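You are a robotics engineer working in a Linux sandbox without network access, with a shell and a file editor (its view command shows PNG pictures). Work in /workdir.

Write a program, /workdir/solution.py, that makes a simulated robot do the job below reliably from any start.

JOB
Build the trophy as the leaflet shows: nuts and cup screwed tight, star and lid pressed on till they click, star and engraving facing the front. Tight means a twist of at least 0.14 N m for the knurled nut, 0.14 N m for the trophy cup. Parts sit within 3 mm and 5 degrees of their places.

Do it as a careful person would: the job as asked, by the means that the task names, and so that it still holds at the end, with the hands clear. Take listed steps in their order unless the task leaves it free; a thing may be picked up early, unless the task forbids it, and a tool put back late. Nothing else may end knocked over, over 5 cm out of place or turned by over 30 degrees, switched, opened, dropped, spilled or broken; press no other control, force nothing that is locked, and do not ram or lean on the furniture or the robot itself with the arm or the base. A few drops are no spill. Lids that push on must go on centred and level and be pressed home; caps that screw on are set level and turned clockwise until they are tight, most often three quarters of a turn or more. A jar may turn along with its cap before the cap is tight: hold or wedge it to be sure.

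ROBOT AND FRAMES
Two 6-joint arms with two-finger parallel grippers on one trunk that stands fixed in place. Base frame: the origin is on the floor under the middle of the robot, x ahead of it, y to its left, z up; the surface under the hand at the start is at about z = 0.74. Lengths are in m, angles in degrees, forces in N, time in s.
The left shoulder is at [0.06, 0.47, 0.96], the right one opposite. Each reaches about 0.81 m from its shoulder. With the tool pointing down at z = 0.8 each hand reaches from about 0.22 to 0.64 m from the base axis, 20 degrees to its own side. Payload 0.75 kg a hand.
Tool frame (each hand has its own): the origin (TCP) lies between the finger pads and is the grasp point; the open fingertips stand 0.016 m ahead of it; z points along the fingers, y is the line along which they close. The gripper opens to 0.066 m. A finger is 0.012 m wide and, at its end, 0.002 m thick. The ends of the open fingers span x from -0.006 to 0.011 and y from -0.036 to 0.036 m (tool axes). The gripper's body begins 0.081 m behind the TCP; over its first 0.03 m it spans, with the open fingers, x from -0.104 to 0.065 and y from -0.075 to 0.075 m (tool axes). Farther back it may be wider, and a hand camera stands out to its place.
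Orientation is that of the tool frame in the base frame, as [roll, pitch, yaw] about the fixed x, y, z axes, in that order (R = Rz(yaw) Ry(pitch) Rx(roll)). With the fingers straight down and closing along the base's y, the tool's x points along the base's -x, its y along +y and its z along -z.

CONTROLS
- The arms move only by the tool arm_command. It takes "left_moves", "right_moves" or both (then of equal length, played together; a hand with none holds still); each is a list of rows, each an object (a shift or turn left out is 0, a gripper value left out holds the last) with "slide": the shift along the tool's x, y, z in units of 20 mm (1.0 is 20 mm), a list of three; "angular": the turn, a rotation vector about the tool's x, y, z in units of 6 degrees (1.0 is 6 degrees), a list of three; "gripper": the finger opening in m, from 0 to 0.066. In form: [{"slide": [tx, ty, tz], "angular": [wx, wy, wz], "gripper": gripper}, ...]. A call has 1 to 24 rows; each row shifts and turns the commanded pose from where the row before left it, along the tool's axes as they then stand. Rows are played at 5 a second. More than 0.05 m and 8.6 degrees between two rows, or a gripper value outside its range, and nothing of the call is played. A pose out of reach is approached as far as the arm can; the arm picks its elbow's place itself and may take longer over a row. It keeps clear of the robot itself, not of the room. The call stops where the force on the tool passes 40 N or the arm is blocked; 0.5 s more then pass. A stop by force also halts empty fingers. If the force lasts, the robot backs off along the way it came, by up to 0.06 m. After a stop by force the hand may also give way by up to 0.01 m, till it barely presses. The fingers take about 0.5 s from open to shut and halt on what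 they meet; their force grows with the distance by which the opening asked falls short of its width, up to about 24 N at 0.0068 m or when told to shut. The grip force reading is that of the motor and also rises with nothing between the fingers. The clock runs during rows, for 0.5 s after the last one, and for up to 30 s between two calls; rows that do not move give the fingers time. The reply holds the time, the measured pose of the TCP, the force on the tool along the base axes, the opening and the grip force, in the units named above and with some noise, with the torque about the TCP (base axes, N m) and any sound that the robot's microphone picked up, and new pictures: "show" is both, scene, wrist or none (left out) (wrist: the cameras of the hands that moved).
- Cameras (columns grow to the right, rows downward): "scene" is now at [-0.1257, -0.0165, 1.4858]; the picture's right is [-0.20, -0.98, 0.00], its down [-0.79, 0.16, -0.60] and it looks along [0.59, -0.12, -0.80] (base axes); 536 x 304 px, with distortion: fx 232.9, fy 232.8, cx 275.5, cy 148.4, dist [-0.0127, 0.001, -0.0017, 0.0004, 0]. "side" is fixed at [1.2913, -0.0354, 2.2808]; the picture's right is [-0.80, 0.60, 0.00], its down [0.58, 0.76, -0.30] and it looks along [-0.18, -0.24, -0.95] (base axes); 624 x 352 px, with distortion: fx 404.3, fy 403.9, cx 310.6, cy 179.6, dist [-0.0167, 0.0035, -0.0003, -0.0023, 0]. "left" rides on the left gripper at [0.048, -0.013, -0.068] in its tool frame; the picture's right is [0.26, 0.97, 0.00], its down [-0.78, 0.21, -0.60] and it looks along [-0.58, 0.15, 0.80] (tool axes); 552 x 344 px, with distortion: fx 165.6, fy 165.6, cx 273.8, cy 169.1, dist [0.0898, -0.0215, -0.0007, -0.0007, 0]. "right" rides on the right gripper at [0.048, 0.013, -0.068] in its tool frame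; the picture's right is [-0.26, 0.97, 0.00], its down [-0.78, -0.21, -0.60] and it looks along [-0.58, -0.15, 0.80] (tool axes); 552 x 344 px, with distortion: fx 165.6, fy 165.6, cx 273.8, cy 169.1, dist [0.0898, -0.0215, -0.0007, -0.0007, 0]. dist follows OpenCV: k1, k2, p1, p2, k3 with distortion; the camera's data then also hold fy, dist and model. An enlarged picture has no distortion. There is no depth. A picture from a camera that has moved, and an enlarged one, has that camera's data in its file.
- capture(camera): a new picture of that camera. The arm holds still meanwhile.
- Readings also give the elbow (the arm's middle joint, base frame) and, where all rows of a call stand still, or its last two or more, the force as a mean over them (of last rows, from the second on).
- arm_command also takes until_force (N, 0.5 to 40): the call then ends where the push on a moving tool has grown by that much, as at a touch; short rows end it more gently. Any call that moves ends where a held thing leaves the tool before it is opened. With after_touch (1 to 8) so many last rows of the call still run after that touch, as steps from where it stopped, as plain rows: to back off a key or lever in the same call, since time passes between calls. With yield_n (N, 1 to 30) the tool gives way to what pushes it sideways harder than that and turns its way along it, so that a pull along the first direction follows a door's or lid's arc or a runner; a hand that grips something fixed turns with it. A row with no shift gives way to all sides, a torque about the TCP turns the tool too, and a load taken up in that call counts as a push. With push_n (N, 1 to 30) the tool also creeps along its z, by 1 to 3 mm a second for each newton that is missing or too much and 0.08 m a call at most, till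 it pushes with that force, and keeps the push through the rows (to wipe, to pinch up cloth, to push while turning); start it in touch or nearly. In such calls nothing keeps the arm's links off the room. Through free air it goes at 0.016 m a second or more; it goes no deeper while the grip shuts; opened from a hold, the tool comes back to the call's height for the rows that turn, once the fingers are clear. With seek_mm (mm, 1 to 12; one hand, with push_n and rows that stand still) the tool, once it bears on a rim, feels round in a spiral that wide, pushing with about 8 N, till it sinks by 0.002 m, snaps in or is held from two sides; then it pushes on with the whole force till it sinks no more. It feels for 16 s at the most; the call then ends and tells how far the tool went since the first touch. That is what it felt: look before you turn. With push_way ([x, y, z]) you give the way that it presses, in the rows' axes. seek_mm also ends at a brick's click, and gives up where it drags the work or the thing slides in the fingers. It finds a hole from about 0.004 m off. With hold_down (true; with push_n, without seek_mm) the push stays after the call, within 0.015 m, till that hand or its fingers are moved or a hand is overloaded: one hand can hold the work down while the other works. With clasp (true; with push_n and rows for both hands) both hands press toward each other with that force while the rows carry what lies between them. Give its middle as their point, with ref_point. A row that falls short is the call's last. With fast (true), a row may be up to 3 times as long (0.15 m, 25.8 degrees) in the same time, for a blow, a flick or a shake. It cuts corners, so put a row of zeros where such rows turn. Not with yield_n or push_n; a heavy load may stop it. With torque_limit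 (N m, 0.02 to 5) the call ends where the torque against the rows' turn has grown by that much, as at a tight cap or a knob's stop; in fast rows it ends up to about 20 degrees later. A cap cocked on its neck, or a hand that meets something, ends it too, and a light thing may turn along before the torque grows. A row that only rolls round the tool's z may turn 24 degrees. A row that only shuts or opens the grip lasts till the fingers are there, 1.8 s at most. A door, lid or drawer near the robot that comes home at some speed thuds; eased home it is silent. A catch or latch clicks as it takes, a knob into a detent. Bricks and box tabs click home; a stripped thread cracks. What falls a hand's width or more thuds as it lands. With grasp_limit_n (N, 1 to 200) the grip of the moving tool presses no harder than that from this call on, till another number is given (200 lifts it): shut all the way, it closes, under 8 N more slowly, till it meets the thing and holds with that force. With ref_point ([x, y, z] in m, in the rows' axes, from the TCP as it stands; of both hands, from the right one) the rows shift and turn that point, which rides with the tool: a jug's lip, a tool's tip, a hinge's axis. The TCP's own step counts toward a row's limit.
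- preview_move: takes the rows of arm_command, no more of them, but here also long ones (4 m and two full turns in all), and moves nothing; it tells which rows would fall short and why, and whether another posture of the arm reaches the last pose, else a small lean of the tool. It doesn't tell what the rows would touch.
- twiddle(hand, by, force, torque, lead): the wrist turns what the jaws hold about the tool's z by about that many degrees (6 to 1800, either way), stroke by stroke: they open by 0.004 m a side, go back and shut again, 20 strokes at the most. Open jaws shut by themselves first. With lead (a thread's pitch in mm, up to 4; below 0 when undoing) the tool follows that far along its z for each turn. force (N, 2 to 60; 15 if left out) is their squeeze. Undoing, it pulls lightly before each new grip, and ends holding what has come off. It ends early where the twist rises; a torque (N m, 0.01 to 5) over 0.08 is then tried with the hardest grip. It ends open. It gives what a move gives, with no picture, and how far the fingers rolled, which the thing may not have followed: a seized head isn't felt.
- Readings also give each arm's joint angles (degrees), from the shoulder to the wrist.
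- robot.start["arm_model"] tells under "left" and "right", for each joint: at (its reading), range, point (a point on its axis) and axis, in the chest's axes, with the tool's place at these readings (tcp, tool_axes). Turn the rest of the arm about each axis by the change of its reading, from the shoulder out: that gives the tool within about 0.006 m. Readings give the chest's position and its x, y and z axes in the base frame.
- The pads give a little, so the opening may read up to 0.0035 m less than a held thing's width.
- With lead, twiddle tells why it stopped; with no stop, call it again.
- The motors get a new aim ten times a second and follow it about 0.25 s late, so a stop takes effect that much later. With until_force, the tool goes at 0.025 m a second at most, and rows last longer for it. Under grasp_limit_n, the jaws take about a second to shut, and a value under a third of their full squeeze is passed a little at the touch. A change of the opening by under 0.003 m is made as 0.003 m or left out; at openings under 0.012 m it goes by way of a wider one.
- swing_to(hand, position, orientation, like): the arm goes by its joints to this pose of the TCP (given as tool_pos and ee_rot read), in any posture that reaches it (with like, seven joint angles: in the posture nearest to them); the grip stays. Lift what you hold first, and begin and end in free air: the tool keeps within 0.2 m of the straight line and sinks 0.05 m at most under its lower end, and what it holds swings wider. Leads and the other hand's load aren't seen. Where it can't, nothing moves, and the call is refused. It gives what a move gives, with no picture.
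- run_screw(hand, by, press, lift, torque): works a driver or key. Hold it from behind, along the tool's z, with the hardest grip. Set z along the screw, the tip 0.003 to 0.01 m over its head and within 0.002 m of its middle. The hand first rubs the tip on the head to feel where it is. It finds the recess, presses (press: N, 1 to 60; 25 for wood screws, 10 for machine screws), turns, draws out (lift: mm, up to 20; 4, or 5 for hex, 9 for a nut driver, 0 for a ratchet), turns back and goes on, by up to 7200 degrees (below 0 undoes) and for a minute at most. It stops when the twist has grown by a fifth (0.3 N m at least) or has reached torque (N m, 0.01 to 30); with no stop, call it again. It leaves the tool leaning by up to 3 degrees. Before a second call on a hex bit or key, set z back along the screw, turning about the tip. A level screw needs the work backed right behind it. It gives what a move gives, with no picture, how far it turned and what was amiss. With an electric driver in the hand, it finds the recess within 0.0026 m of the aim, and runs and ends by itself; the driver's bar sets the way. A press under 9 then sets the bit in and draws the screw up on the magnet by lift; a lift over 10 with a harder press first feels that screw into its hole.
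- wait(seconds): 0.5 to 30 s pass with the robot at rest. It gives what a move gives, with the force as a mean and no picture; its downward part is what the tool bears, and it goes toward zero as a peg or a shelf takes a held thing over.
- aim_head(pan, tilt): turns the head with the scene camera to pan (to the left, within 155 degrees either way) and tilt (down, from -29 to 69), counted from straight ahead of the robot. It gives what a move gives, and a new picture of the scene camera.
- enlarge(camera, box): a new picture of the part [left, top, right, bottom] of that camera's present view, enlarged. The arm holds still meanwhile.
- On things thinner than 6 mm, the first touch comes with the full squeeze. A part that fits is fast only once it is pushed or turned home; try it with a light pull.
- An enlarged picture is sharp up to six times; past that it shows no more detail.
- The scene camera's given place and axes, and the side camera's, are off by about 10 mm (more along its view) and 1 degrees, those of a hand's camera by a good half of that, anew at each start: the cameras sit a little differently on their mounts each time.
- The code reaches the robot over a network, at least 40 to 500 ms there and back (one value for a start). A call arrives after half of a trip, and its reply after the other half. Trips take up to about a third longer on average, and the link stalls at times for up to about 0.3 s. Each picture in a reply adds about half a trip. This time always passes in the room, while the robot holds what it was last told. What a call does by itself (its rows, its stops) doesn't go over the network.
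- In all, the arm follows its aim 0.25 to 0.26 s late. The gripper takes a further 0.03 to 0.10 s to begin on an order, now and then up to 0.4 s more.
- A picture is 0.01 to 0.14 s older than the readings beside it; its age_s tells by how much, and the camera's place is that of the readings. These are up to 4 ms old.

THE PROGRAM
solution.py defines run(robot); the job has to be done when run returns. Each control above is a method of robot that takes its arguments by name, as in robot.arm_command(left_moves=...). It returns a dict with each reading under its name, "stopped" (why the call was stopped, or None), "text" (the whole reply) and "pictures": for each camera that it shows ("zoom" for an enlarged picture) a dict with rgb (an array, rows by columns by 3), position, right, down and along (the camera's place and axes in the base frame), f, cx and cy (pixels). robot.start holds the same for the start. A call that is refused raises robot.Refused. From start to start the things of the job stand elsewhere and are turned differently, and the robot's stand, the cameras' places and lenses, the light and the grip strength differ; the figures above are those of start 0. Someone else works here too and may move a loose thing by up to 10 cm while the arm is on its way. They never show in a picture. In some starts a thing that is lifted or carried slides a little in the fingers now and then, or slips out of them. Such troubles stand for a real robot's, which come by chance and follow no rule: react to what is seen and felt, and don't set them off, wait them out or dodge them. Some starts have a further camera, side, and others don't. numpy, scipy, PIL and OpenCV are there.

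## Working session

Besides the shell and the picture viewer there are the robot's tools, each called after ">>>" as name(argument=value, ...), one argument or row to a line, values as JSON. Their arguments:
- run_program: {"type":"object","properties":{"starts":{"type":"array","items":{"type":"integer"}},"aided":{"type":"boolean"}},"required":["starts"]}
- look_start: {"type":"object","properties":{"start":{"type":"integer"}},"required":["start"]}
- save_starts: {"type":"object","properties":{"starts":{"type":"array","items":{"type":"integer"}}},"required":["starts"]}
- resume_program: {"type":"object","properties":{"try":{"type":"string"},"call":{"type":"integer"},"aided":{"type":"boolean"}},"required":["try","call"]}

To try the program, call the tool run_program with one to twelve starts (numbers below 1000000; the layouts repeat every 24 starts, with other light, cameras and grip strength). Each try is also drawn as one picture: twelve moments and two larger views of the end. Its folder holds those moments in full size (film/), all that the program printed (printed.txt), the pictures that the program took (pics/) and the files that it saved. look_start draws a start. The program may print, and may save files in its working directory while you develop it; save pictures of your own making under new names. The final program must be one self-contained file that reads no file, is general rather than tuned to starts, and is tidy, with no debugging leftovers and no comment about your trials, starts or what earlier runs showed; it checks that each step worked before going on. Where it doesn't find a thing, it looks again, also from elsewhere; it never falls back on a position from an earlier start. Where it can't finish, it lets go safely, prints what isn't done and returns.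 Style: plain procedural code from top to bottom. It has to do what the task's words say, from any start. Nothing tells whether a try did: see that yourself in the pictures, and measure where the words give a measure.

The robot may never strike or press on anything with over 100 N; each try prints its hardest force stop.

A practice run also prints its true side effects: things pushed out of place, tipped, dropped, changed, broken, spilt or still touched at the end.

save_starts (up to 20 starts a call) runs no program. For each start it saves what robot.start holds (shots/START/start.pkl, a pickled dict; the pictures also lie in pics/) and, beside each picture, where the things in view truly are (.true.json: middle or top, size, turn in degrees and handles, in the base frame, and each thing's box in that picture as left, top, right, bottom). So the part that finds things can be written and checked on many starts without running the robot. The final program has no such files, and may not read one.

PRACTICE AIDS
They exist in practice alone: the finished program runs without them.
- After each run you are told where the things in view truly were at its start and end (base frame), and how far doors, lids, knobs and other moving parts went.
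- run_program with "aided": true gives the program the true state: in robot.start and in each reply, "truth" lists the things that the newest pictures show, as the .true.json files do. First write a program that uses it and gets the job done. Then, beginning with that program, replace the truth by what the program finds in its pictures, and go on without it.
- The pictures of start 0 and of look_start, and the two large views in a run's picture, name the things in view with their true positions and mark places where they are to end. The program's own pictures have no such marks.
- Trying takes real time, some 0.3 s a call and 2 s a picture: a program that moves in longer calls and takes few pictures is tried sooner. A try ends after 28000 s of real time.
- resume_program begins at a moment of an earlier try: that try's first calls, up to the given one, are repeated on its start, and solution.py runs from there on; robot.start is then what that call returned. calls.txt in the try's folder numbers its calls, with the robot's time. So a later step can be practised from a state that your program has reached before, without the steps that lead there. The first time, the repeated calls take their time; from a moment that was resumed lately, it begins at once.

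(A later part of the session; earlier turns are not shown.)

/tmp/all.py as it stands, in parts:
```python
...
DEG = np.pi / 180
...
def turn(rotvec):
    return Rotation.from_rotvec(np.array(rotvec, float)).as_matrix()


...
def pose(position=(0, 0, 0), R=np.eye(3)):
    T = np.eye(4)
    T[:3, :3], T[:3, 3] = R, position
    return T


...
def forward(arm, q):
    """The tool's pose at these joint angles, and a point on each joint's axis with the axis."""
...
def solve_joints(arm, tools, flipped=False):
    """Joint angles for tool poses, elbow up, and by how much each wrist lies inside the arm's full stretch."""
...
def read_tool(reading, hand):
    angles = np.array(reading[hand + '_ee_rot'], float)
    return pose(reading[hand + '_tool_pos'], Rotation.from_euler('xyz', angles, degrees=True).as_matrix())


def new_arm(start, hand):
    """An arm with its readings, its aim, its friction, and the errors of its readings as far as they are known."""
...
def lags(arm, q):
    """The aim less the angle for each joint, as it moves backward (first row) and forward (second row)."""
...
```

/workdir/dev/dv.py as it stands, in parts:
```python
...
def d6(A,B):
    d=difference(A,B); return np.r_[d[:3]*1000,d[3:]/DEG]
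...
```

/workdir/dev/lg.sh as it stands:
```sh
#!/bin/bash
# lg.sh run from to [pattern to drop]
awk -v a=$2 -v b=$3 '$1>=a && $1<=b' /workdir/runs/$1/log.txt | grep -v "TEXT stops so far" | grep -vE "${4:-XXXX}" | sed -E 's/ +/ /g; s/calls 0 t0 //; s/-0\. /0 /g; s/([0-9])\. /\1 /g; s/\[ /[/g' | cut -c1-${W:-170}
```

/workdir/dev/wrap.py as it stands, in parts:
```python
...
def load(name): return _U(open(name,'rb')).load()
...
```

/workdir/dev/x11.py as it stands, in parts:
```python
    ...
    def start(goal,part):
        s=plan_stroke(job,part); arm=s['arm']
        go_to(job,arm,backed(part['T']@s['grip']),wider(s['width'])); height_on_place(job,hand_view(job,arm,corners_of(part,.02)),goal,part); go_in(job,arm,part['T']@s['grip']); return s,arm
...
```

```bash
cd /workdir && grep -E "SOUND|STOPPED" runs/031_start1/log.txt runs/031_start19/log.txt | cut -c1-150 | awk '{$1=$1};1' | head -40; W=150 dev/lg.sh 031_start1 106 1300 "glide|travel|set_grip|has_room|steer|reg sh|fit |settle|bear_down|TEXT|base_from_head|SOUND" | head -120
```

```text
runs/031_start1/log.txt: 102 211 342 SOUND heard snap
runs/031_start1/log.txt: 103 212 345 SOUND heard pop
runs/031_start19/log.txt: 141 321 514 STOPPED stopped in row 6 (left hand): the held thing left the tool; the commanded pose is now the measured o
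runs/031_start19/log.txt: 175 403 633 STOPPED stopped in row 7 (right hand): the force on the tool passed its limit at 40 N (the readings are from
runs/031_start19/log.txt: 177 406 639 STOPPED stopped in row 2 (right hand): the force on the tool passed its limit at 40 N (the readings are from
runs/031_start19/log.txt: 293 657 1134 SOUND heard snap
runs/031_start19/log.txt: 675 1343 2662 SOUND heard snap
 106 216 350 height_on_place star 2.49 at [-0.3 -0.6 2.5 0 0 0.7] TRUE [([0.524, -0.115, 0.814], 95.0, 0)]
 106 216 350 judge calls 1 t1 star felt True done True
 106 216 350 carry_out calls 29 t71 -> True
 106 216 350 build calls 53 t185 -> True
 106 216 350 ==== STEP foot
 106 216 360 plan_move calls 0 t10 == foot right 3.3 h7 az121 ln32 q[40,40,97,44,46,-111] -> az90 ln32 q[23,44,80,38,50,-89] 
 109 234 375 approach calls 3 t14 -> True
 112 240 380 take_hold calls 3 t5 -> True
 113 242 382 pick calls 7 t22 -> True
 123 253 399 enter calls 6 t9 True at [1.1 -0.6 104.2 -0.1 -0.1 -0.3]
 123 253 399 thread_on calls 9 t16 -> True
 125 259 416 lower calls 2 t17 at [0.7 -0.2 0.4 0.2 -0.1 -0.4]
 129 264 427 height_on_place foot 0.85 at [0 -1.3 0.9 0 0 0 ] TRUE [([0.402, -0.003, 0.758], -107.0, 0), ([0.524, -0.172, 0.788], 17.0, 0)]
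 129 264 427 judge calls 1 t1 foot felt True done True
 129 264 427 carry_out calls 23 t67 -> True
 129 264 432 plan_move calls 0 t4 == foot right 3.6 h7 az5 ln32 q[63,49,75,-41,44,86] -> az75 ln32 q[36,49,69,30,40,-57] 
 132 278 448 approach calls 3 t16 -> True
 138 287 457 take_hold calls 6 t9 -> True
 139 289 460 pick calls 10 t28 -> True
 155 307 498 enter calls 12 t25 True at [0.6 1.4 104.8 -0.1 0.2 0 ]
 155 307 498 thread_on calls 15 t37 -> True
 160 316 523 lower calls 5 t25 at [0.2 -0.4 0.4 -0.3 0.1 0.2]
 164 321 531 height_on_place foot 0.84 at [-0.5 -0.1 0.8 0 0 0 ] TRUE [([0.523, -0.06, 0.788], -36.0, 0), ([0.524, -0.172, 0.788], 17.0, 0)]
 164 321 531 judge calls 1 t1 foot felt True done True
 164 321 531 carry_out calls 35 t100 -> True
 164 321 531 build calls 58 t181 -> True
 164 321 531 ==== STEP tall column
 164 321 556 plan_move calls 0 t25 == tall column right 2.0 h35 az-120 ln0 q[40,25,112,-1,42,-39] -> az-152 ln0 q[34,48,58,-1,74,-54] 
 166 352 580 approach calls 2 t24 -> True
 170 358 585 take_hold calls 4 t5 -> True
 171 360 587 pick calls 7 t31 -> True
 218 408 651 enter calls 43 t56 False at [4.5 0.8 97.2 0.1 0.1 0 ]
 243 432 693 enter calls 22 t37 True at [1 0.1 89.3 -0.4 0.8 0.1]
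 243 432 693 thread_on calls 71 t105 -> True
 248 441 721 lower calls 5 t28 at [0.3 -0.9 2.1 -0.5 1 -0.3]
 252 445 729 height_on_place tall column 3.5 at [-1 -0.5 3.5 0 0 0 ] TRUE [([0.373, 0.226, 0.775], -122.0, 0), ([0.523, -0.171, 0.829], 30.0, 0)]
 252 445 729 judge calls 1 t1 tall column felt False done False
 252 445 729 carry_out calls 88 t173 -> True
 255 447 733 height_on_place tall column 3.34 at [-1.4 -0.9 3.3 0 0 0 ] TRUE [([0.373, 0.226, 0.775], -122.0, 0), ([0.523, -0.171, 0.829], 30.0, 0)]
 255 447 733 judge calls 1 t1 tall column felt False done False
 260 455 742 take_hold calls 5 t9 -> True
 266 461 760 lower calls 6 t18 at [1.9 -0.1 4.1 -0.6 0.9 0.1]
 270 465 770 height_on_place tall column 3.64 at [-0.1 0.3 3.6 0 0 0 ] TRUE [([0.373, 0.226, 0.775], -122.0, 0), ([0.524, -0.17, 0.829], 28.0, 0)]
 270 465 770 judge calls 1 t1 tall column felt False done False
 270 465 770 finish calls 18 t41 
 273 467 774 height_on_place tall column 3.95 at [-0.4 0.2 3.9 0 0 -0.1] TRUE [([0.373, 0.226, 0.775], -122.0, 0), ([0.524, -0.17, 0.829], 28.0, 0)]
 273 467 774 judge calls 1 t1 tall column felt False done False
 282 479 788 take_hold calls 9 t13 -> True
 288 485 806 lower calls 6 t18 at [0.8 -0.9 5.5 -0.8 0.8 -0.4]
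 292 489 814 height_on_place tall column 3.36 at [-1 0 3.4 0 0 0 ] TRUE [([0.373, 0.226, 0.775], -122.0, 0), ([0.523, -0.171, 0.829], 27.0, 0)]
 292 489 814 judge calls 1 t1 tall column felt False done False
 292 489 814 finish calls 22 t44 
 295 491 817 height_on_place tall column 3.87 at [-1.3 -0.4 3.9 0 0 0.1] TRUE [([0.373, 0.226, 0.775], -122.0, 0), ([0.523, -0.171, 0.829], 27.0, 0)]
 295 491 817 judge calls 1 t1 tall column felt False done False
 304 503 831 take_hold calls 9 t14 -> True
 310 509 853 lower calls 6 t21 at [1.7 -0.1 4.7 -0.6 0.8 0 ]
 314 513 862 height_on_place tall column 3.84 at [-0.3 -0.1 3.8 0 0 0 ] TRUE [([0.373, 0.226, 0.775], -122.0, 0), ([0.524, -0.171, 0.829], 28.0, 0)]
 314 513 862 judge calls 1 t2 tall column felt False done False
 314 513 862 finish calls 22 t48 
 317 516 866 height_on_place tall column 3.62 at [-0.4 -0.3 3.6 0 0 0 ] TRUE [([0.373, 0.226, 0.775], -122.0, 0), ([0.524, -0.171, 0.829], 28.0, 0)]
 317 516 866 judge calls 1 t1 tall column felt False done False
 326 527 880 take_hold calls 9 t14 -> True
 328 529 886 lower calls 2 t6 at [0.1 -1 4 -0.9 1.3 -0.3]
 332 533 895 height_on_place tall column 3.48 at [-1.1 -0.5 3.5 0 0 0 ] TRUE [([0.373, 0.226, 0.775], -122.0, 0), ([0.523, -0.171, 0.829], 28.0, 0)]
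 332 533 895 judge calls 1 t1 tall column felt False done False
 332 533 895 finish calls 18 t33 
 335 536 899 height_on_place tall column 3.74 at [-1.4 -0.7 3.7 0 0 0.1] TRUE [([0.373, 0.226, 0.775], -122.0, 0), ([0.523, -0.171, 0.829], 28.0, 0)]
 335 536 899 judge calls 1 t1 tall column felt False done False
 343 546 914 take_hold calls 8 t15 -> True
 349 552 938 lower calls 6 t24 at [1.4 -0.9 3.9 -0.7 0.9 -0.1]
 353 557 948 height_on_place tall column 3.35 at [0.3 -0.1 3.3 0 0 0 ] TRUE [([0.373, 0.226, 0.775], -122.0, 0), ([0.524, -0.171, 0.829], 25.0, 0)]
 353 557 948 judge calls 1 t1 tall column felt False done False
 353 557 948 finish calls 21 t53 
 356 559 952 height_on_place tall column 3.52 at [0.1 -0.4 3.5 0 0 0 ] TRUE [([0.373, 0.226, 0.775], -122.0, 0), ([0.524, -0.171, 0.829], 25.0, 0)]
 356 559 952 judge calls 1 t1 tall column felt False done False
 365 570 967 take_hold calls 9 t14 -> True
 371 576 988 lower calls 6 t21 at [0.3 -0.8 3.6 -0.7 0.7 -0.1]
 375 581 996 height_on_place tall column 3.67 at [-0.1 0.3 3.7 0 0 0 ] TRUE [([0.373, 0.226, 0.775], -122.0, 0), ([0.523, -0.17, 0.829], 25.0, 0)]
 375 581 996 judge calls 1 t1 tall column felt False done False
 375 581 996 finish calls 22 t48 
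 378 583 1000 height_on_place tall column 3.55 at [-0.4 0.1 3.6 0 0 0.1] TRUE [([0.373, 0.226, 0.775], -122.0, 0), ([0.523, -0.17, 0.829], 25.0, 0)]
 378 583 1000 judge calls 1 t1 tall column felt False done False
 386 594 1016 take_hold calls 8 t16 -> True
 392 600 1041 lower calls 6 t26 at [-0.1 -1.9 3.6 -0.9 1.3 0.1]
 396 604 1052 height_on_place tall column 3.2 at [-0.9 -0.5 3.2 0 0 0 ] TRUE [([0.373, 0.226, 0.775], -122.0, 0), ([0.522, -0.171, 0.829], 24.0, 0)]
 396 604 1052 judge calls 1 t2 tall column felt False done False
 396 604 1052 finish calls 21 t56 
 399 606 1056 height_on_place tall column 3.63 at [-1.3 -0.8 3.6 0 0 0.1] TRUE [([0.373, 0.226, 0.775], -122.0, 0), ([0.522, -0.171, 0.829], 24.0, 0)]
 399 606 1056 judge calls 1 t1 tall column felt False done False
 408 618 1073 take_hold calls 9 t17 -> True
 414 624 1093 lower calls 6 t20 at [1.8 0 3.6 -0.5 0.6 0.1]
 418 628 1101 height_on_place tall column 3.12 at [0 -0.4 3.1 0 0 0 ] TRUE [([0.373, 0.226, 0.775], -122.0, 0), ([0.523, -0.171, 0.829], 24.0, 0)]
 418 628 1101 judge calls 1 t1 tall column felt False done False
 418 628 1101 finish calls 22 t49 
 421 630 1105 height_on_place tall column 3.17 at [-0.1 -0.8 3.2 0 0 -0.1] TRUE [([0.373, 0.226, 0.775], -122.0, 0), ([0.523, -0.171, 0.829], 24.0, 0)
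 421 630 1105 judge calls 1 t1 tall column felt False done False
 428 640 1120 take_hold calls 7 t15 -> True
 430 642 1128 lower calls 2 t8 at [0.7 -0.3 3.2 -0.2 0.5 0 ]
 434 646 1136 height_on_place tall column 3.16 at [0.2 -0.2 3.2 0 0 -0.1] TRUE [([0.373, 0.226, 0.775], -122.0, 0), ([0.524, -0.171, 0.829], 24.0, 0)]
 434 646 1136 judge calls 1 t1 tall column felt False done False
 434 646 1136 finish calls 16 t36 
 437 648 1140 height_on_place tall column 3.07 at [0.2 -0.3 3.1 0 0 -0.1] TRUE [([0.373, 0.226, 0.775], -122.0, 0), ([0.524, -0.171, 0.829], 24.0, 0)]
 437 648 1140 judge calls 1 t1 tall column felt False done False
 444 658 1154 take_hold calls 7 t13 -> True
 446 660 1161 lower calls 2 t8 at [1.1 -0.3 3.2 -0.4 0.6 -0.1]
 450 664 1170 height_on_place tall column 2.95 at [0.3 -0.1 2.9 0 0 -0.1] TRUE [([0.373, 0.226, 0.775], -122.0, 0), ([0.524, -0.171, 0.829], 23.0, 0)]
 450 664 1170 judge calls 1 t1 tall column felt False done True
 450 664 1170 finish calls 16 t34 
 450 664 1177 plan_move calls 0 t7 == tall column left 2.9 h35 az31 ln43 q[-59,32,115,62,53,-136] -> az-39 ln44 q[-52,55,54,18,28,-22] 
 454 684 1196 approach calls 4 t20 -> True
 460 693 1210 take_hold calls 6 t14 -> True
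 461 695 1216 pick calls 11 t40 -> True
 472 708 1248 enter calls 7 t18 True at [-0.8 1.2 90 0.3 0.3 0.2]
 472 708 1248 thread_on calls 10 t31 -> True
 477 717 1277 lower calls 5 t29 at [0.3 -0.6 0.4 -0.9 -0.9 -0.7]
 481 721 1288 height_on_place tall column 0.99 at [-0.5 -0.1 1 0 0 0 ] TRUE [([0.524, -0.06, 0.829], 167.0, 0), ([0.524, -0.171, 0.829], 23.0, 0)]
 481 721 1288 judge calls 1 t1 tall column felt True done True
 481 721 1288 carry_out calls 31 t112 -> True
 481 721 1288 build calls 317 t757 -> True
 481 721 1288 ==== STEP plate
```

```bash
cd /workdir && cat dev/dv.py | head -40; ls runs/031_start1/o_0044* runs/031_start1/o_0045* runs/031_start1/o_0106* runs/031_start1/o_025[0-5]* runs/031_start1/o_017[0-9]* runs/031_start1/o_009[0-9]*; W=170 dev/lg.sh 031_start1 171 222 "glide|travel|set_grip|has_room|TEXT|base_from_head|SOUND|settle" | head -60
```

```text
import sys, json, glob, pickle, time, os
sys.path.insert(0,'/workdir/dev')
for _f in sorted(glob.glob('/workdir/src/*.py')): exec(compile(open(_f).read(),_f,'exec'))
np.set_printoptions(precision=2, suppress=True, linewidth=170)
def loadpic(f):
    d=json.load(open(f.replace('.png','.json')))
    d={k:(np.array(v) if isinstance(v,list) else v) for k,v in d.items()}
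    d['rgb']=cv2.imread(f)[:,:,::-1].copy(); return d
def draw(view,items,scale=2,text=None):
    im=cv2.resize(view['rgb'],None,fx=scale,fy=scale,interpolation=cv2.INTER_CUBIC)
    for rows,T,col in items:
        if len(rows)==0: continue
        for u in project(view,apply(T,rows[:,:3])):
            cv2.circle(im,tuple(int(x) for x in ((u+.5)*scale-.5)*16),16 if scale>1.2 else 10,col,-1,cv2.LINE_AA,4)
    if text: cv2.putText(im,text,(4,16),0,.5,(0,255,0),1,cv2.LINE_AA)
    return im
def sheet(ims,cols=2,out='/tmp/m.png'):
    h=max(i.shape[0] for i in ims); w=max(i.shape[1] for i in ims); r=-(-len(ims)//cols)
    M=np.zeros((h*r,w*cols,3),'u1')
    for k,i in enumerate(ims): M[k//cols*h:k//cols*h+i.shape[0],k%cols*w:k%cols*w+i.shape[1]]=i
    cv2.imwrite(out,M[:,:,::-1])
def d6(A,B):
    d=difference(A,B); return np.r_[d[:3]*1000,d[3:]/DEG]
NAMES={'wide column foot':'foot','tall column':'tall column','upper deck':'deck','small riser':'riser','short column':'short column','flat collar':'collar','engraved plate':'plate','knurled nut':'nut','star ornament':'star','trophy cup':'cup','trophy lid':'lid','trophy base':'base'}
def tool_of(r,h): return pose(r[h+'_tool_pos'],Rotation.from_euler('xyz',r[h+'_ee_rot'],degrees=True).as_matrix())
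runs/031_start1/o_0044_010.jpg
runs/031_start1/o_0092_016.jpg
runs/031_start1/o_0175_022.jpg
 171 360 587 pick calls 7 t31 -> True
 175 364 595 reg sh0.89 n574 su2 corr [0.2 -0.1 -0.1 0.1 -0.1 -0.1] sd [0.15 0.15 0.13] tries 100 t0.1
 175 364 595 fit measure_held tall column sh0.64 n186 su1 moved [-0.1 0.1 -0.5 0.3 -0.2 0 ] at [-128.5 -53.1 150.4] tilt 0.5 t0.0
 175 364 595 fit measure_held tall column sh0.68 n186 su0 moved [-0.5 -0.2 -0.3 0.2 0.1 0.5] at [-129.1 -53.4 150.6] tilt 0.2 t0.1
 175 364 595 fit measure_held tall column sh0.59 n187 su0 moved [-0.1 0 -0.4 0.2 0 0 ] at [-128.6 -53.1 150.5] tilt 0.3 t0.0
 176 366 596 steer calls 1 t2 at [3.8 2.5 8.5 0.3 -0.2 0.1] w [-5.8 -4.1 1.7 -0.17 0.27 -0.03]
 177 367 598 steer calls 1 t1 at [3.9 2.4 8.2 0.3 -0.2 0.2] w [-12.4 -9.6 -4.1 0.16 -0.06 -0.01]
 178 368 599 steer calls 1 t1 at [3.7 2.5 8.1 0.2 -0.1 0.2] w [5.1 2.3 4.4 -0.03 0.31 0.08]
 179 369 600 steer calls 1 t1 at [3.2 2.2 7.6 0.1 0 0.2] w [9.4 5.9 4.6 -0.06 0.29 0.02]
 180 370 601 steer calls 1 t1 at [2.7 1.6 9.2 0 0.1 -0.1] w [9.8 6.1 5 -0.15 0.42 0.04]
 181 371 602 steer calls 1 t1 at [2.9 1.5 6.8 0 0.2 -0.2] w [10.6 6 4.2 -0.12 0.39 0.03]
 182 372 604 steer calls 1 t2 at [2.7 1.9 8.1 0 0.2 -0.3] w [-3 -3.7 1 -0.09 0.35 0.04]
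 183 373 605 steer calls 1 t1 at [1.9 0.9 3.7 -0.2 0.4 -0.2] w [-8.8 -7.1 -4.8 0.32 -0.24 0.05]
 184 374 606 steer calls 1 t1 at [2 1.3 3.7 -0.7 0.8 -0.1] w [-22.8 -16.3 -6.1 0.32 -0.28 -0.02]
 185 375 607 steer calls 1 t1 at [2.6 2 1.1 -0.5 0.6 0.1] w [19.1 11.8 1 -0.05 0.17 0.07]
 186 376 608 steer calls 1 t1 at [2.1 2.6 2.7 0.1 0.2 0 ] w [18.1 11.5 -0.2 -0.19 0.08 -0.03]
 187 377 609 steer calls 1 t1 at [2 1.6 4.5 -0.4 0.5 0 ] w [-21 -13.3 -5 0.24 -0.21 0.03]
 188 378 610 steer calls 1 t1 at [3 1.4 3.3 -0.3 0.1 -0.1] w [26 18.7 2.9 -0.21 0.31 -0.02]
 189 379 611 steer calls 1 t1 at [3.4 1.8 8.1 -0.1 0 -0.1] w [-12.2 -7 -6.7 0.14 -0.37 -0.02]
 190 380 612 steer calls 1 t1 at [3.5 1.8 8.1 -0.1 -0.1 -0.1] w [17.9 12.3 4.1 -0.28 0.27 -0.03]
 191 381 613 steer calls 1 t1 at [0.6 0.1 0.8 -0.6 0.6 -0.1] w [-6 -3.4 -6.7 0.1 -0.39 -0.05]
 192 382 614 steer calls 1 t1 at [2.3 0.6 5 -0.4 0.3 -0.1] w [11.1 8.3 1.3 -0.31 0.25 -0.04]
 193 383 616 steer calls 1 t1 at [2.8 0.9 7.6 -0.3 0.2 -0.1] w [10.1 8.5 1.6 -0.25 0.22 -0.06]
 194 384 617 steer calls 1 t1 at [2.5 0.7 6.2 -0.3 0.2 -0.1] w [19.7 12.7 3.6 -0.24 0.24 -0.02]
 195 385 618 steer calls 1 t1 at [2 1 6 0 -0.1 0.1] w [-3.2 -2.8 -7.2 0.27 -0.26 0.07]
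 196 386 619 steer calls 1 t1 at [0.9 0.3 3.8 -0.5 0.6 0 ] w [-24.3 -14.7 -6.3 0.22 -0.3 -0.02]
 197 387 620 steer calls 1 t1 at [1.7 0.6 3.5 -0.7 0.9 0 ] w [-23.8 -15.5 -6.1 0.12 -0.36 -0.02]
 198 388 622 steer calls 1 t1 at [2.8 1.1 2.7 -0.4 0.4 0 ] w [25.6 18.5 4.6 -0.19 0.31 0 ]
 199 389 623 steer calls 1 t1 at [2.5 1 2.8 -0.3 0.4 0 ] w [17.6 12.2 0.1 -0.11 0.13 -0.01]
 200 390 624 steer calls 1 t1 at [2.9 1.1 7 -0.2 0.3 0 ] w [5.3 2.9 -1.1 0.01 -0.1 -0.02]
 201 391 625 steer calls 1 t1 at [3.5 1.6 10 -0.1 0.1 0 ] w [16.1 10.8 4.4 -0.25 0.27 -0.01]
 202 392 628 steer calls 1 t2 at [4.3 2.2 10.6 0 -0.1 0 ] w [14.8 9.1 6.4 -0.25 0.3 0 ]
 203 393 629 steer calls 1 t1 at [3.7 2.7 3.6 -0.1 0.2 0 ] w [25.9 16.3 2.8 -0.1 -0.01 -0.01]
 204 394 630 steer calls 1 t1 at [3.5 2.7 3.8 -0.1 0.2 0.1] w [12.2 7.3 -3.3 0.08 -0.28 -0.06]
 205 395 631 steer calls 1 t1 at [2.7 1.6 4.5 0.1 0 -0.1] w [25.8 18.4 3.9 -0.18 0.36 -0.07]
 206 396 632 steer calls 1 t1 at [3.1 1.7 1.9 -0.5 0.8 0 ] w [-23.2 -15.4 -5.8 0.24 -0.32 -0.02]
 207 397 634 steer calls 1 t1 at [2.6 1.7 3.2 -0.2 0.4 0 ] w [26.7 17.4 3.3 -0.17 0.37 0.02]
 208 398 635 steer calls 1 t1 at [3 2.3 5.6 0 0.2 -0.1] w [24.7 16.9 3.3 -0.24 0.32 -0.01]
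 209 399 636 steer calls 1 t1 at [2.3 1.5 4.4 -0.2 0.4 -0.1] w [23.5 15.5 4.9 -0.23 0.35 -0.02]
 210 400 639 steer calls 1 t3 at [2.6 1 5.4 -0.2 0.4 -0.1] w [13.7 10.1 1.5 -0.22 0.26 -0.04]
 211 401 641 steer calls 1 t2 at [2.6 1.1 6.3 0.2 -0.1 0 ] w [-5.7 -2.9 -7.5 0.2 -0.31 -0.03]
 212 402 642 steer calls 1 t1 at [1.2 0.4 2.8 -0.3 0.6 -0.1] w [-21.8 -14.8 -5.5 0.23 -0.26 0.06]
 213 403 643 steer calls 1 t1 at [1.3 0.5 2.8 -0.3 0.6 -0.1] w [-20 -13.2 -4.4 0.17 -0.24 0.02]
 214 404 645 steer calls 1 t1 at [1.5 0.7 1.6 -0.5 0.9 0 ] w [-22.3 -15.6 -5.2 0.15 -0.36 0.03]
 215 405 646 steer calls 1 t1 at [1.9 1.4 0.9 -0.3 0.6 0.1] w [21.6 12.5 0.6 -0.11 0.25 0.03]
 216 406 647 steer calls 1 t1 at [2.9 2 3.8 0 0.2 0 ] w [23 16.3 4.4 -0.18 0.34 -0.03]
 217 407 649 steer calls 1 t2 at [2.6 1.8 5.9 0 0.1 0 ] w [1.7 0.9 -2.6 0.02 -0.19 -0.02]
 218 408 651 steer calls 1 t2 at [2.8 1.9 7.2 0.1 0.1 0 ] w [21.1 14.2 7.4 -0.37 0.33 0.01]
 218 408 651 enter calls 43 t56 False at [4.5 0.8 97.2 0.1 0.1 0 ]
 221 410 656 reg sh0.89 n552 su0 corr [-0.1 0.2 0 0 0 0 ] sd [0.15 0.15 0.13] tries 100 t0.1
 221 410 656 fit measure_held tall column sh0.69 n186 su2 moved [-0.5 -0.3 0.1 -0.1 0.2 0 ] at [-131.2 -54.4 151.2] tilt 0.1 t0.0
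 221 410 656 fit measure_held tall column sh0.68 n186 su0 moved [-0.5 -0.3 0.1 -0.1 0.2 0.4] at [-131.2 -54.4 151.2] tilt 0.1 t0.1
 221 410 656 fit measure_held tall column sh0.63 n186 su0 moved [0 0 -0.1 0 0 0 ] at [-130.6 -54 151 ] tilt 0.4 t0.0
 222 411 658 steer calls 1 t2 at [1.7 -0.2 3.1 -0.4 0.2 -0.2] w [-12.3 -7.8 -0.6 -0.15 0.43 0 ]ls: cannot access 'runs/031_start1/o_0045*': No such file or directory
ls: cannot access 'runs/031_start1/o_0106*': No such file or directory
ls: cannot access 'runs/031_start1/o_025[0-5]*': No such file or directory
```

```bash
cd /workdir && cat > dev/t_aims.py <<'E'
from dv import *
run,a,b,hand=sys.argv[1],int(sys.argv[2]),int(sys.argv[3]),sys.argv[4]
log=pickle.load(open('runs/%s/calls.pkl'%run,'rb'))
st=pickle.load(open('shots/0/start.pkl','rb'))
arm=new_arm(st,hand); cmd=None; pa=pq=None
for n,name,kw,r in log:
    if name=='swing_to' and kw['hand']==hand: cmd=pose(kw['position'],Rotation.from_euler('xyz',kw['orientation'],degrees=True).as_matrix())
    if name=='arm_command' and hand+'_moves' in kw:
        for row in kw[hand+'_moves']:
            cmd=cmd@pose(np.array(row.get('slide',[0,0,0]))*.02,turn(np.array(row.get('angular',[0,0,0]))*6*DEG))
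        aim=solve_joints(arm,cmd)[0]/DEG; q=solve_joints(arm,read_tool(r,hand))[0]/DEG
        if a<=n<=b: print(n,len(kw[hand+'_moves']),'daim',(aim-pa)[[0,1,2,4]],'dq',(q-pq)[[0,1,2,4]],'lag',(aim-q)[[0,1,2,4]],'F',np.array(r[hand+'_ft_force']).round(), 'out' if 'out of reach' in r['text'] else '')
        pa,pq=aim,q
E
./py dev/t_aims.py 031_start1 172 205 right
```

```text
173 17 daim [ -6.73  25.51 -69.03  44.91] dq [ -6.5   25.01 -71.51  46.17] lag [-0.06 -1.8   2.48 -1.72] F [-23. -15.  -6.] 
176 2 daim [ 0.07  0.    0.62 -0.54] dq [ 0.01  0.13  0.08 -0.29] lag [ 0.   -1.93  3.01 -1.97] F [-6. -4.  2.] 
177 2 daim [ 0.27 -0.   -0.78  0.61] dq [-0.01  0.    0.06 -0.06] lag [ 0.29 -1.93  2.18 -1.3 ] F [-12. -10.  -4.] 
178 2 daim [ 0.04  0.    0.   -0.  ] dq [ 0.06  0.05 -0.08  0.09] lag [ 0.27 -1.99  2.26 -1.39] F [5. 2. 4.] 
179 2 daim [-0.14 -0.   -0.1   0.08] dq [0.01 0.   0.09 0.05] lag [ 0.12 -1.99  2.07 -1.36] F [9. 6. 5.] 
180 2 daim [ 0.01  0.    0.76 -0.69] dq [-0.01 -0.1   0.64 -0.4 ] lag [ 0.14 -1.89  2.19 -1.65] F [10.  6.  5.] 
181 2 daim [-0.01  0.    0.76 -0.7 ] dq [-0.06  0.05  0.93 -0.9 ] lag [ 0.19 -1.94  2.02 -1.44] F [11.  6.  4.] 
182 2 daim [ 0.14  0.    0.19 -0.23] dq [ 0.05  0.02  0.   -0.02] lag [ 0.29 -1.96  2.2  -1.66] F [-3. -4.  1.] 
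183 2 daim [ 0.1  -0.   -1.94  1.99] dq [ 0.07 -0.01 -0.77  1.06] lag [ 0.32 -1.96  1.03 -0.73] F [-9. -7. -5.] 
184 2 daim [-0.01  1.28 -0.77  0.61] dq [ 0.11  1.14 -2.11  1.58] lag [ 0.2  -1.83  2.38 -1.7 ] F [-23. -16.  -6.] 
185 2 daim [-0.28 -3.11  1.71 -1.46] dq [ 0.01 -0.2   0.87 -0.95] lag [-0.09 -4.74  3.22 -2.21] F [19. 12.  1.] 
186 2 daim [-0.05 -0.2   0.38 -0.32] dq [-0.03 -1.1   1.73 -1.3 ] lag [-0.1  -3.84  1.87 -1.23] F [18. 12. -0.] 
187 2 daim [-0.03  3.05 -1.61  1.4 ] dq [ 0.02  0.69 -1.61  1.46] lag [-0.15 -1.48  1.88 -1.29] F [-21. -13.  -5.] 
188 2 daim [-0.03 -2.87  2.03 -1.83] dq [-0.   -0.49  1.88 -1.78] lag [-0.18 -3.86  2.03 -1.34] F [26. 19.  3.] 
189 2 daim [ 0.    0.82 -0.21  0.02] dq [-0.04 -0.09 -0.17  0.06] lag [-0.14 -2.95  1.99 -1.38] F [-12.  -7.  -7.] 
190 2 daim [ 0.16  0.    0.46 -0.4 ] dq [ 0.02 -0.1   0.47 -0.45] lag [ 0.01 -2.86  1.98 -1.33] F [18. 12.  4.] 
191 2 daim [-0.35 -0.   -1.72  1.84] dq [-0.19 -0.02 -0.17  1.04] lag [-0.16 -2.83  0.43 -0.53] F [-6. -3. -7.] 
192 2 daim [-0.02  0.    1.09 -1.13] dq [-0.05  0.08 -0.22 -0.23] lag [-0.13 -2.92  1.73 -1.43] F [11.  8.  1.] 
193 2 daim [ 0.15  0.    0.41 -0.41] dq [-0.01 -0.02  0.12 -0.24] lag [ 0.04 -2.89  2.03 -1.61] F [10.  8.  2.] 
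194 2 daim [-0.01  0.    0.33 -0.31] dq [-0.   -0.17  0.87 -0.7 ] lag [ 0.02 -2.72  1.48 -1.21] F [20. 13.  4.] 
195 2 daim [ 0.32 -0.96 -1.22  0.9 ] dq [ 0.19  0.17 -1.89  1.31] lag [ 0.15 -3.84  2.15 -1.62] F [-3. -3. -7.] 
196 2 daim [-0.13  3.4  -1.88  1.49] dq [ 0.    0.89 -1.21  1.19] lag [ 0.02 -1.34  1.48 -1.32] F [-24. -15.  -6.] 
197 2 daim [ 0.    0.65 -1.21  0.93] dq [-0.02  0.96 -1.73  1.13] lag [ 0.04 -1.64  2.   -1.52] F [-24. -16.  -6.] 
198 2 daim [-0.02 -3.25  1.95 -1.63] dq [-0.   -0.57  1.22 -1.23] lag [ 0.03 -4.32  2.72 -1.92] F [26. 18.  5.] 
199 2 daim [-0.   -0.31  0.58 -0.48] dq [-0.03 -0.22  0.37 -0.21] lag [ 0.05 -4.4   2.93 -2.18] F [18. 12.  0.] 
200 2 daim [ 0.15  1.35 -1.01  0.66] dq [-0.02 -0.07  0.09 -0.16] lag [ 0.22 -2.99  1.83 -1.36] F [ 5.  3. -1.] 
201 2 daim [-0.    0.    0.7  -0.62] dq [ 0.02 -0.09  0.16 -0.29] lag [ 0.19 -2.91  2.37 -1.68] F [16. 11.  4.] 
202 2 daim [-0.17  0.    0.44 -0.39] dq [ 0.02  0.01  0.15 -0.38] lag [ 0.01 -2.92  2.66 -1.69] F [15.  9.  6.] 
203 2 daim [ 0.19 -2.21  1.5  -0.21] dq [ 0.06 -0.77  1.15 -0.07] lag [ 0.15 -4.35  3.01 -1.82] F [26. 16.  3.] 
204 2 daim [-0.12 -0.29  0.53 -0.46] dq [ 0.01 -0.06  0.08 -0.02] lag [ 0.01 -4.58  3.47 -2.26] F [12.  7. -3.] 
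205 2 daim [-0.18 -0.01  0.03 -0.02] dq [-0.06 -0.9   1.54 -0.91] lag [-0.1  -3.69  1.96 -1.37] F [26. 18.  4.] 
```

View /workdir/runs/031_start1/o_0044_010.jpg

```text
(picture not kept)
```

```bash
cd /workdir && cat > dev/t_aims2.py <<'E'
from dv import *
run,a,b,hand,every=sys.argv[1],int(sys.argv[2]),int(sys.argv[3]),sys.argv[4],int(sys.argv[5])
log=pickle.load(open('runs/%s/calls.pkl'%run,'rb'))
st=pickle.load(open('shots/0/start.pkl','rb'))
arm=new_arm(st,hand); cmd=None; acc=[]
for n,name,kw,r in log:
    if name=='swing_to' and kw['hand']==hand: cmd=pose(kw['position'],Rotation.from_euler('xyz',kw['orientation'],degrees=True).as_matrix()); print(n,'reset')
    if name=='arm_command' and hand+'_moves' in kw:
        for row in kw[hand+'_moves']:
            cmd=cmd@pose(np.array(row.get('slide',[0,0,0]))*.02,turn(np.array(row.get('angular',[0,0,0]))*6*DEG))
        aim=solve_joints(arm,cmd)[0]; q=solve_joints(arm,read_tool(r,hand))[0]
        res=(aim-q-lags(arm,q).mean(0))/DEG
        if a<=n<=b:
            acc.append(np.r_[res,d6(forward(arm,q+res*DEG)[0],forward(arm,q)[0])[:3]])
            if len(acc)>=every: m=np.mean(acc,0); print(n,len(kw[hand+'_moves']),'q',(q/DEG).round().astype(int),'res',m[:6].round(1),m[6:].round(1)); acc=[]
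E
./py dev/t_aims2.py 031_start1 0 450 right 10; ./py dev/t_aims2.py 031_start1 160 176 right 1; python3 - <<'E'
import pickle
log=pickle.load(open('/workdir/runs/031_start1/calls.pkl','rb'))
for n,name,kw,r in log:
    if n in(173,176): print(r['text'][:1500]); print()
E
```

```text
2 reset
43 18 q [ 28  52  60  20  29 -28] res [-0.   0.4  0.1  0.1 -0.2 -0.3] [-0.5  0.4 -3.7]
64 24 q [ 16  28  99 -54  39  72] res [-0.   0.4  0.3 -0.3 -0.1  0.4] [-1.7 -1.9 -7.3]
75 1 q [ 11  35 108 -68  39  95] res [ 0.   0.6  0.2  0.1 -0.1 -0. ] [-3.4  0.  -6.1]
87 7 q [ 12  31 113 -77  40 104] res [-0.1  0.   0.3  0.1 -0.1  0. ] [-2.7 -1.  -1.9]
100 2 q [  46   42  103 -128   29  -31] res [-0.   1.   0.5 -0.1  0.1  0.2] [ -4.5  -5.  -12.3]
112 1 q [  40   40   97   44   46 -111] res [ 0.1  1.5  0.5  0.5 -0.4 -0.1] [ -6.2  -5.  -16.6]
125 2 q [ 23  43  81  39  49 -89] res [ 0.1  0.4  0.6  0.1 -0.2 -0. ] [-3.2 -0.4 -7.2]
137 2 q [ 63  49  75 -40  45  85] res [ 0.1  0.5  0.5 -0.1 -0.2  0.2] [-3.  -1.8 -7.2]
150 2 q [ 36  41  62  23  54 -47] res [ 0.  -0.7  0.9  0.3 -0.4 -0.2] [-2.  -0.6  3. ]
160 2 q [ 36  49  68  29  41 -56] res [ 0.1  0.3  0.8  0.3 -0.5 -0.4] [-3.5 -1.  -7.5]
173 17 q [ 34  46  40  -1  94 -54] res [ 0.1  0.2  0.9  0.2 -0.7  0.1] [-3.5 -1.1 -4.7]
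185 2 q [ 34  47  39  -1  94 -54] res [ 0.2 -0.7  2.7 -0.  -1.5  0.2] [-3.5 -0.5 -7.7]
195 2 q [ 34  46  40  -1  93 -54] res [-0.1 -1.5  2.2  0.2 -1.3  0.1] [-1.8 -1.2  2.7]
205 2 q [ 34  45  42  -1  92 -54] res [ 0.1 -1.8  2.9  0.2 -1.7  0.2] [-3.  -0.6  2. ]
215 2 q [ 34  47  40  -1  94 -54] res [ 0.1 -1.3  2.3  0.1 -1.4  0.2] [-3.1  0.   0.1]
227 2 q [ 34  46  42  -1  92 -54] res [ 0.1 -0.9  1.8  0.2 -1.   0.2] [-3.   0.6 -0.5]
237 2 q [ 33  46  42  -1  93 -54] res [ 0.2 -0.8  1.8  0.1 -1.2  0.4] [-2.5  0.9 -2.1]
247 2 q [ 34  49  54  -1  78 -54] res [ 0.3 -0.2  1.4  0.2 -1.1  0.3] [-3.5  1.5 -5.6]
260 1 q [ 33  48  56  -1  76 -54] res [ 0.1  0.   1.6  0.2 -1.2  0. ] [-3.9 -0.6 -8.1]
272 5 q [ 34  45  52  -1  82 -54] res [ 0.2 -0.4  1.8  0.2 -1.3  0.3] [-4.2  0.3 -5.5]
283 2 q [ 34  47  56  -1  76 -54] res [ 0.2  0.5  1.2  0.1 -0.9  0.2] [ -4.   -0.5 -10.7]
296 8 q [ 34  46  57  -1  76 -54] res [ 0.2 -0.4  1.7  0.2 -1.3  0.1] [-3.6  0.2 -4.7]
306 2 q [ 34  48  55  -1  77 -54] res [ 0.2  0.4  1.3  0.2 -1.   0. ] [ -4.5  -0.3 -10.8]
319 2 q [ 34  47  56  -1  77 -54] res [ 0.2 -0.2  2.   0.2 -1.4  0.1] [-4.7 -0.5 -7.8]
329 1 q [ 34  49  54  -1  78 -54] res [ 0.1  0.6  1.3  0.2 -1.   0.1] [ -4.4  -0.9 -12.7]
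342 2 q [ 34  48  56  -1  76 -54] res [ 0.1  0.1  1.5  0.2 -1.1  0.2] [-4.  -0.5 -8.4]
352 9 q [ 34  47  49  -2  85 -54] res [ 0.3 -0.1  1.6  0.2 -1.1  0.2] [-5.1  1.3 -7.1]
365 1 q [ 34  47  57  -1  75 -54] res [ 0.1  0.   1.7  0.1 -1.2  0.1] [-4.1 -0.6 -8.9]
377 5 q [ 34  45  52  -1  82 -54] res [ 0.2 -0.2  1.5  0.2 -1.2  0.1] [-3.9  0.6 -5.9]
388 2 q [ 34  48  55  -1  77 -54] res [ 0.1  0.3  1.4  0.2 -1.2 -0. ] [ -3.7  -0.7 -10.7]
401 2 q [ 34  46  56  -1  77 -54] res [ 0.2 -0.   1.5  0.2 -1.1  0.1] [-3.9  0.4 -7.1]
411 2 q [ 34  48  56  -1  77 -54] res [ 0.2  0.5  1.4  0.1 -1.   0. ] [ -4.6  -0.4 -11.3]
424 2 q [ 34  47  55  -1  78 -54] res [ 0.1 -0.3  1.7  0.2 -1.2  0.1] [-3.7 -0.3 -5.2]
436 5 q [ 34  45  53  -1  81 -54] res [ 0.1 -0.1  1.3  0.1 -1.   0.1] [-3.3 -0.3 -5.4]
447 1 q [ 34  48  56  -1  76 -54] res [ 0.1  0.6  1.2  0.2 -0.9  0. ] [ -4.2  -1.4 -12.3]
2 reset
160 2 q [ 36  49  68  29  41 -56] res [ 0.3  0.3  1.   0.3 -0.7 -0.2] [-5.1 -0.2 -8.3]
161 1 q [ 36  49  68  29  41 -56] res [ 0.   0.3  0.6  0.2 -0.2 -0.1] [-2.9 -1.4 -6.4]
162 1 q [ 36  49  68  29  41 -56] res [ 0.1  0.4  0.5  0.2 -0.2 -0.1] [-2.9 -1.2 -6.5]
163 9 q [ 35  45  66  26  46 -52] res [ 0.1 -1.8  0.7  0.5 -0.5 -0.2] [ 0.2  2.6 16.5]
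165 22 q [ 40  19 111  -1  50 -40] res [ 0.3  1.   0.6  0.2 -0.5  0.3] [-5.2 -1.5 -9.3]
167 8 q [ 40  23 112  -1  45 -38] res [ 0.1  1.1  0.8  0.1 -1.   0.2] [ -4.9  -2.7 -10.1]
168 2 q [ 40  23 112  -1  44 -38] res [ 0.3  1.   0.4  0.3 -0.5 -0. ] [-4.5 -0.5 -7.9]
169 6 q [ 40  25 112  -1  43 -38] res [ 0.2  0.8  1.1  0.2 -0.9  0.4] [-6.5 -3.4 -9.1]
170 1 q [ 40  25 112  -1  43 -38] res [ 0.2  0.7  1.1  0.1 -0.9  0.2] [-6.4 -3.3 -8.7]
171 7 q [ 40  21 111  -1  48 -38] res [ 0.2 -1.2  0.3  0.1 -0.5  0.1] [0.9 2.7 7.2]
173 17 q [ 34  46  40  -1  94 -54] res [-0.1 -0.2  2.9  0.1 -1.7 -0. ] [ -2.7  -1.9 -12.9]
176 2 q [ 34  46  40  -1  93 -54] res [ 0.  -0.4  3.4 -0.1 -2.   0.2] [ -3.2  -2.8 -14.4]
clock: 364.1
left_tool_pos: [0.2779, 0.5199, 1.0523]
left_ee_rot: [-179.9, 0.3, 179.8]
left_ft_force: [-0.3, -0.1, 0.8]
left_mean force: [0.26, 0.05, -0.18]
left_ft_torque: [0.02, -0.01, -0.05]
left_grip_width: 0.0659
left_finger_force: 0.0
left_joint angles: [-13.1, -25.8, 0.0, 116.6, 0.1, 89.0, -13.3]
left_elbow: [-0.015, 0.4528, 1.2559]
right_tool_pos: [0.5264, -0.1636, 0.9486]
right_ee_rot: [-179.0, -0.5, -92.2]
right_ft_force: [-23.4, -15.3, -6.3]
right_mean force: [-21.69, -14.07, -5.72]
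right_ft_torque: [0.23, -0.3, 0.02]
right_grip_width: 0.0326
right_finger_force: 32.3
right_joint angles: [33.7, 45.9, 0.0, 39.8, -1.1, 93.8, -54.2]
right_elbow: [0.2739, -0.3279, 1.1261]
right joints allow a turn about the tool's z of: [230.0, -120.0]
chest position: [0.0, 0.0, 0.9601]
chest axes: [[1.0, 0.0, 0.0], [0.0, 1.0, 0.0], [0.0, 0.0, 1.0]]
head pan, tilt: [0.1, 48.1]

clock: 365.7
left_tool_pos: [0.2779, 0.5199, 1.0523]
left_ee_rot: [-179.9, 0.3, 179.8]
left_ft_force: [-0.5, -0.3, -0.5]
left_ft_torque: [-0.01, 0.0, -0.03]
left_grip_width: 0.0659
left_finger_force: 0.0
left_joint angles: [-13.1, -25.9, 0.0, 116.6, 0.1, 89.0, -13.3]
left_elbow: [-0.015, 0.4528, 1.2559]
right_tool_pos: [0.5271, -0.1633, 0.9469]
right_ee_rot: [-178.9, -0.5, -92.2]
right_ft_force: [-5.8, -4.1, 1.7]
right_ft_torque: [-0.17, 0.27, -0.03]
right_grip_width: 0.0326
right_finger_force: 33.1
right_joint angles: [33.6, 46.1, 0.0, 39.8, -1.1, 93.6, -54.2]
right_elbow: [0.2739, -0.327, 1.125]
right joints allow a turn about the tool's z of: [230.0, -120.0]
chest position: [0.0, 0.0, 0.9601]
chest axes: [[1.0, 0.0, 0.0], [0.0, 1.0, 0.0], [0.0, 0.0, 1.0]]
head pan, tilt: [0.1, 48.1]
```

```bash
cd /workdir; for r in 031_start1 031_start19; do for h in right left; do echo $r $h; ./py dev/t_aims2.py $r 0 2000 $h 1 | grep -E "reset|q \[ ?1[2-4] -2[4-7] 11[5-8]" | cut -c1-130; done; done
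```

```text
031_start1 right
2 reset
031_start1 left
1 reset
3 23 q [ 13 -25 116   0  89  13] res [-0.  -0.9  0.5 -0.1 -0.1 -0.3] [-2.8 -1.1  1.1]
28 4 q [ 13 -25 116   0  89  13] res [ 0.  -0.9  0.7 -0.1  0.2 -0.3] [-4.4 -1.2 -0.4]
566 24 q [ 13 -25 116   0  89  13] res [ 0.  -0.9  0.9  0.1  0.1 -0.4] [-4.7 -0.6 -1.1]
567 3 q [ 13 -25 116   0  89  13] res [-0.2 -0.7  0.6  0.   0.1 -0.6] [-3.5 -1.6 -0.7]
1085 24 q [ 13 -25 115   0  89  13] res [-0.3 -1.1  1.1  0.4 -0.1 -0.7] [-5.4 -1.2 -1.4]
1086 2 q [ 13 -25 116   0  89  13] res [-0.4 -1.1  1.1  0.4 -0.1 -0.6] [-5.1 -1.3 -1.3]
031_start19 right
2 reset
176 reset
178 reset
031_start19 left
1 reset
3 20 q [ 13 -25 116   0  89  13] res [ 0.2 -0.9  0.5  0.1 -0.2  0.1] [-2.7  0.4  0.9]
27 23 q [ 13 -25 117   0  88  13] res [ 0.2 -0.5  0.3 -0.3  0.4  0.2] [-2.9 -1.   0.5]
142 reset
143 24 q [ 12 -25 116   0  89  12] res [ 0.5 -0.7  0.5  0.   0.3  0.5] [-4.2  0.9  0. ]
166 21 q [ 13 -25 117   0  89  13] res [-0.3 -0.5 -0.4  0.2  0.1 -0.3] [ 0.4 -0.4  3.9]
299 15 q [ 13 -25 117   0  89  13] res [-0.2 -0.9  0.3  0.   0.1 -0.5] [-2.5 -1.2  1.9]
335 7 q [ 13 -25 116   0  89  13] res [-0.1 -1.   0.9  0.3 -0.3 -0.4] [-3.8 -0.5 -0.4]
470 24 q [ 13 -25 116   0  89  13] res [-0.2 -0.9  0.6  0.1  0.  -0.1] [-3.6 -1.2  0.4]
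471 2 q [ 13 -25 116   0  89  13] res [-0.1 -0.9  0.6 -0.1 -0.1  0.1] [-3.  -1.1  0.5]
545 23 q [ 13 -25 116   0  89  13] res [ 0.  -1.1  0.7  0.1 -0.2 -0.5] [-3.5 -0.3  0.7]
```

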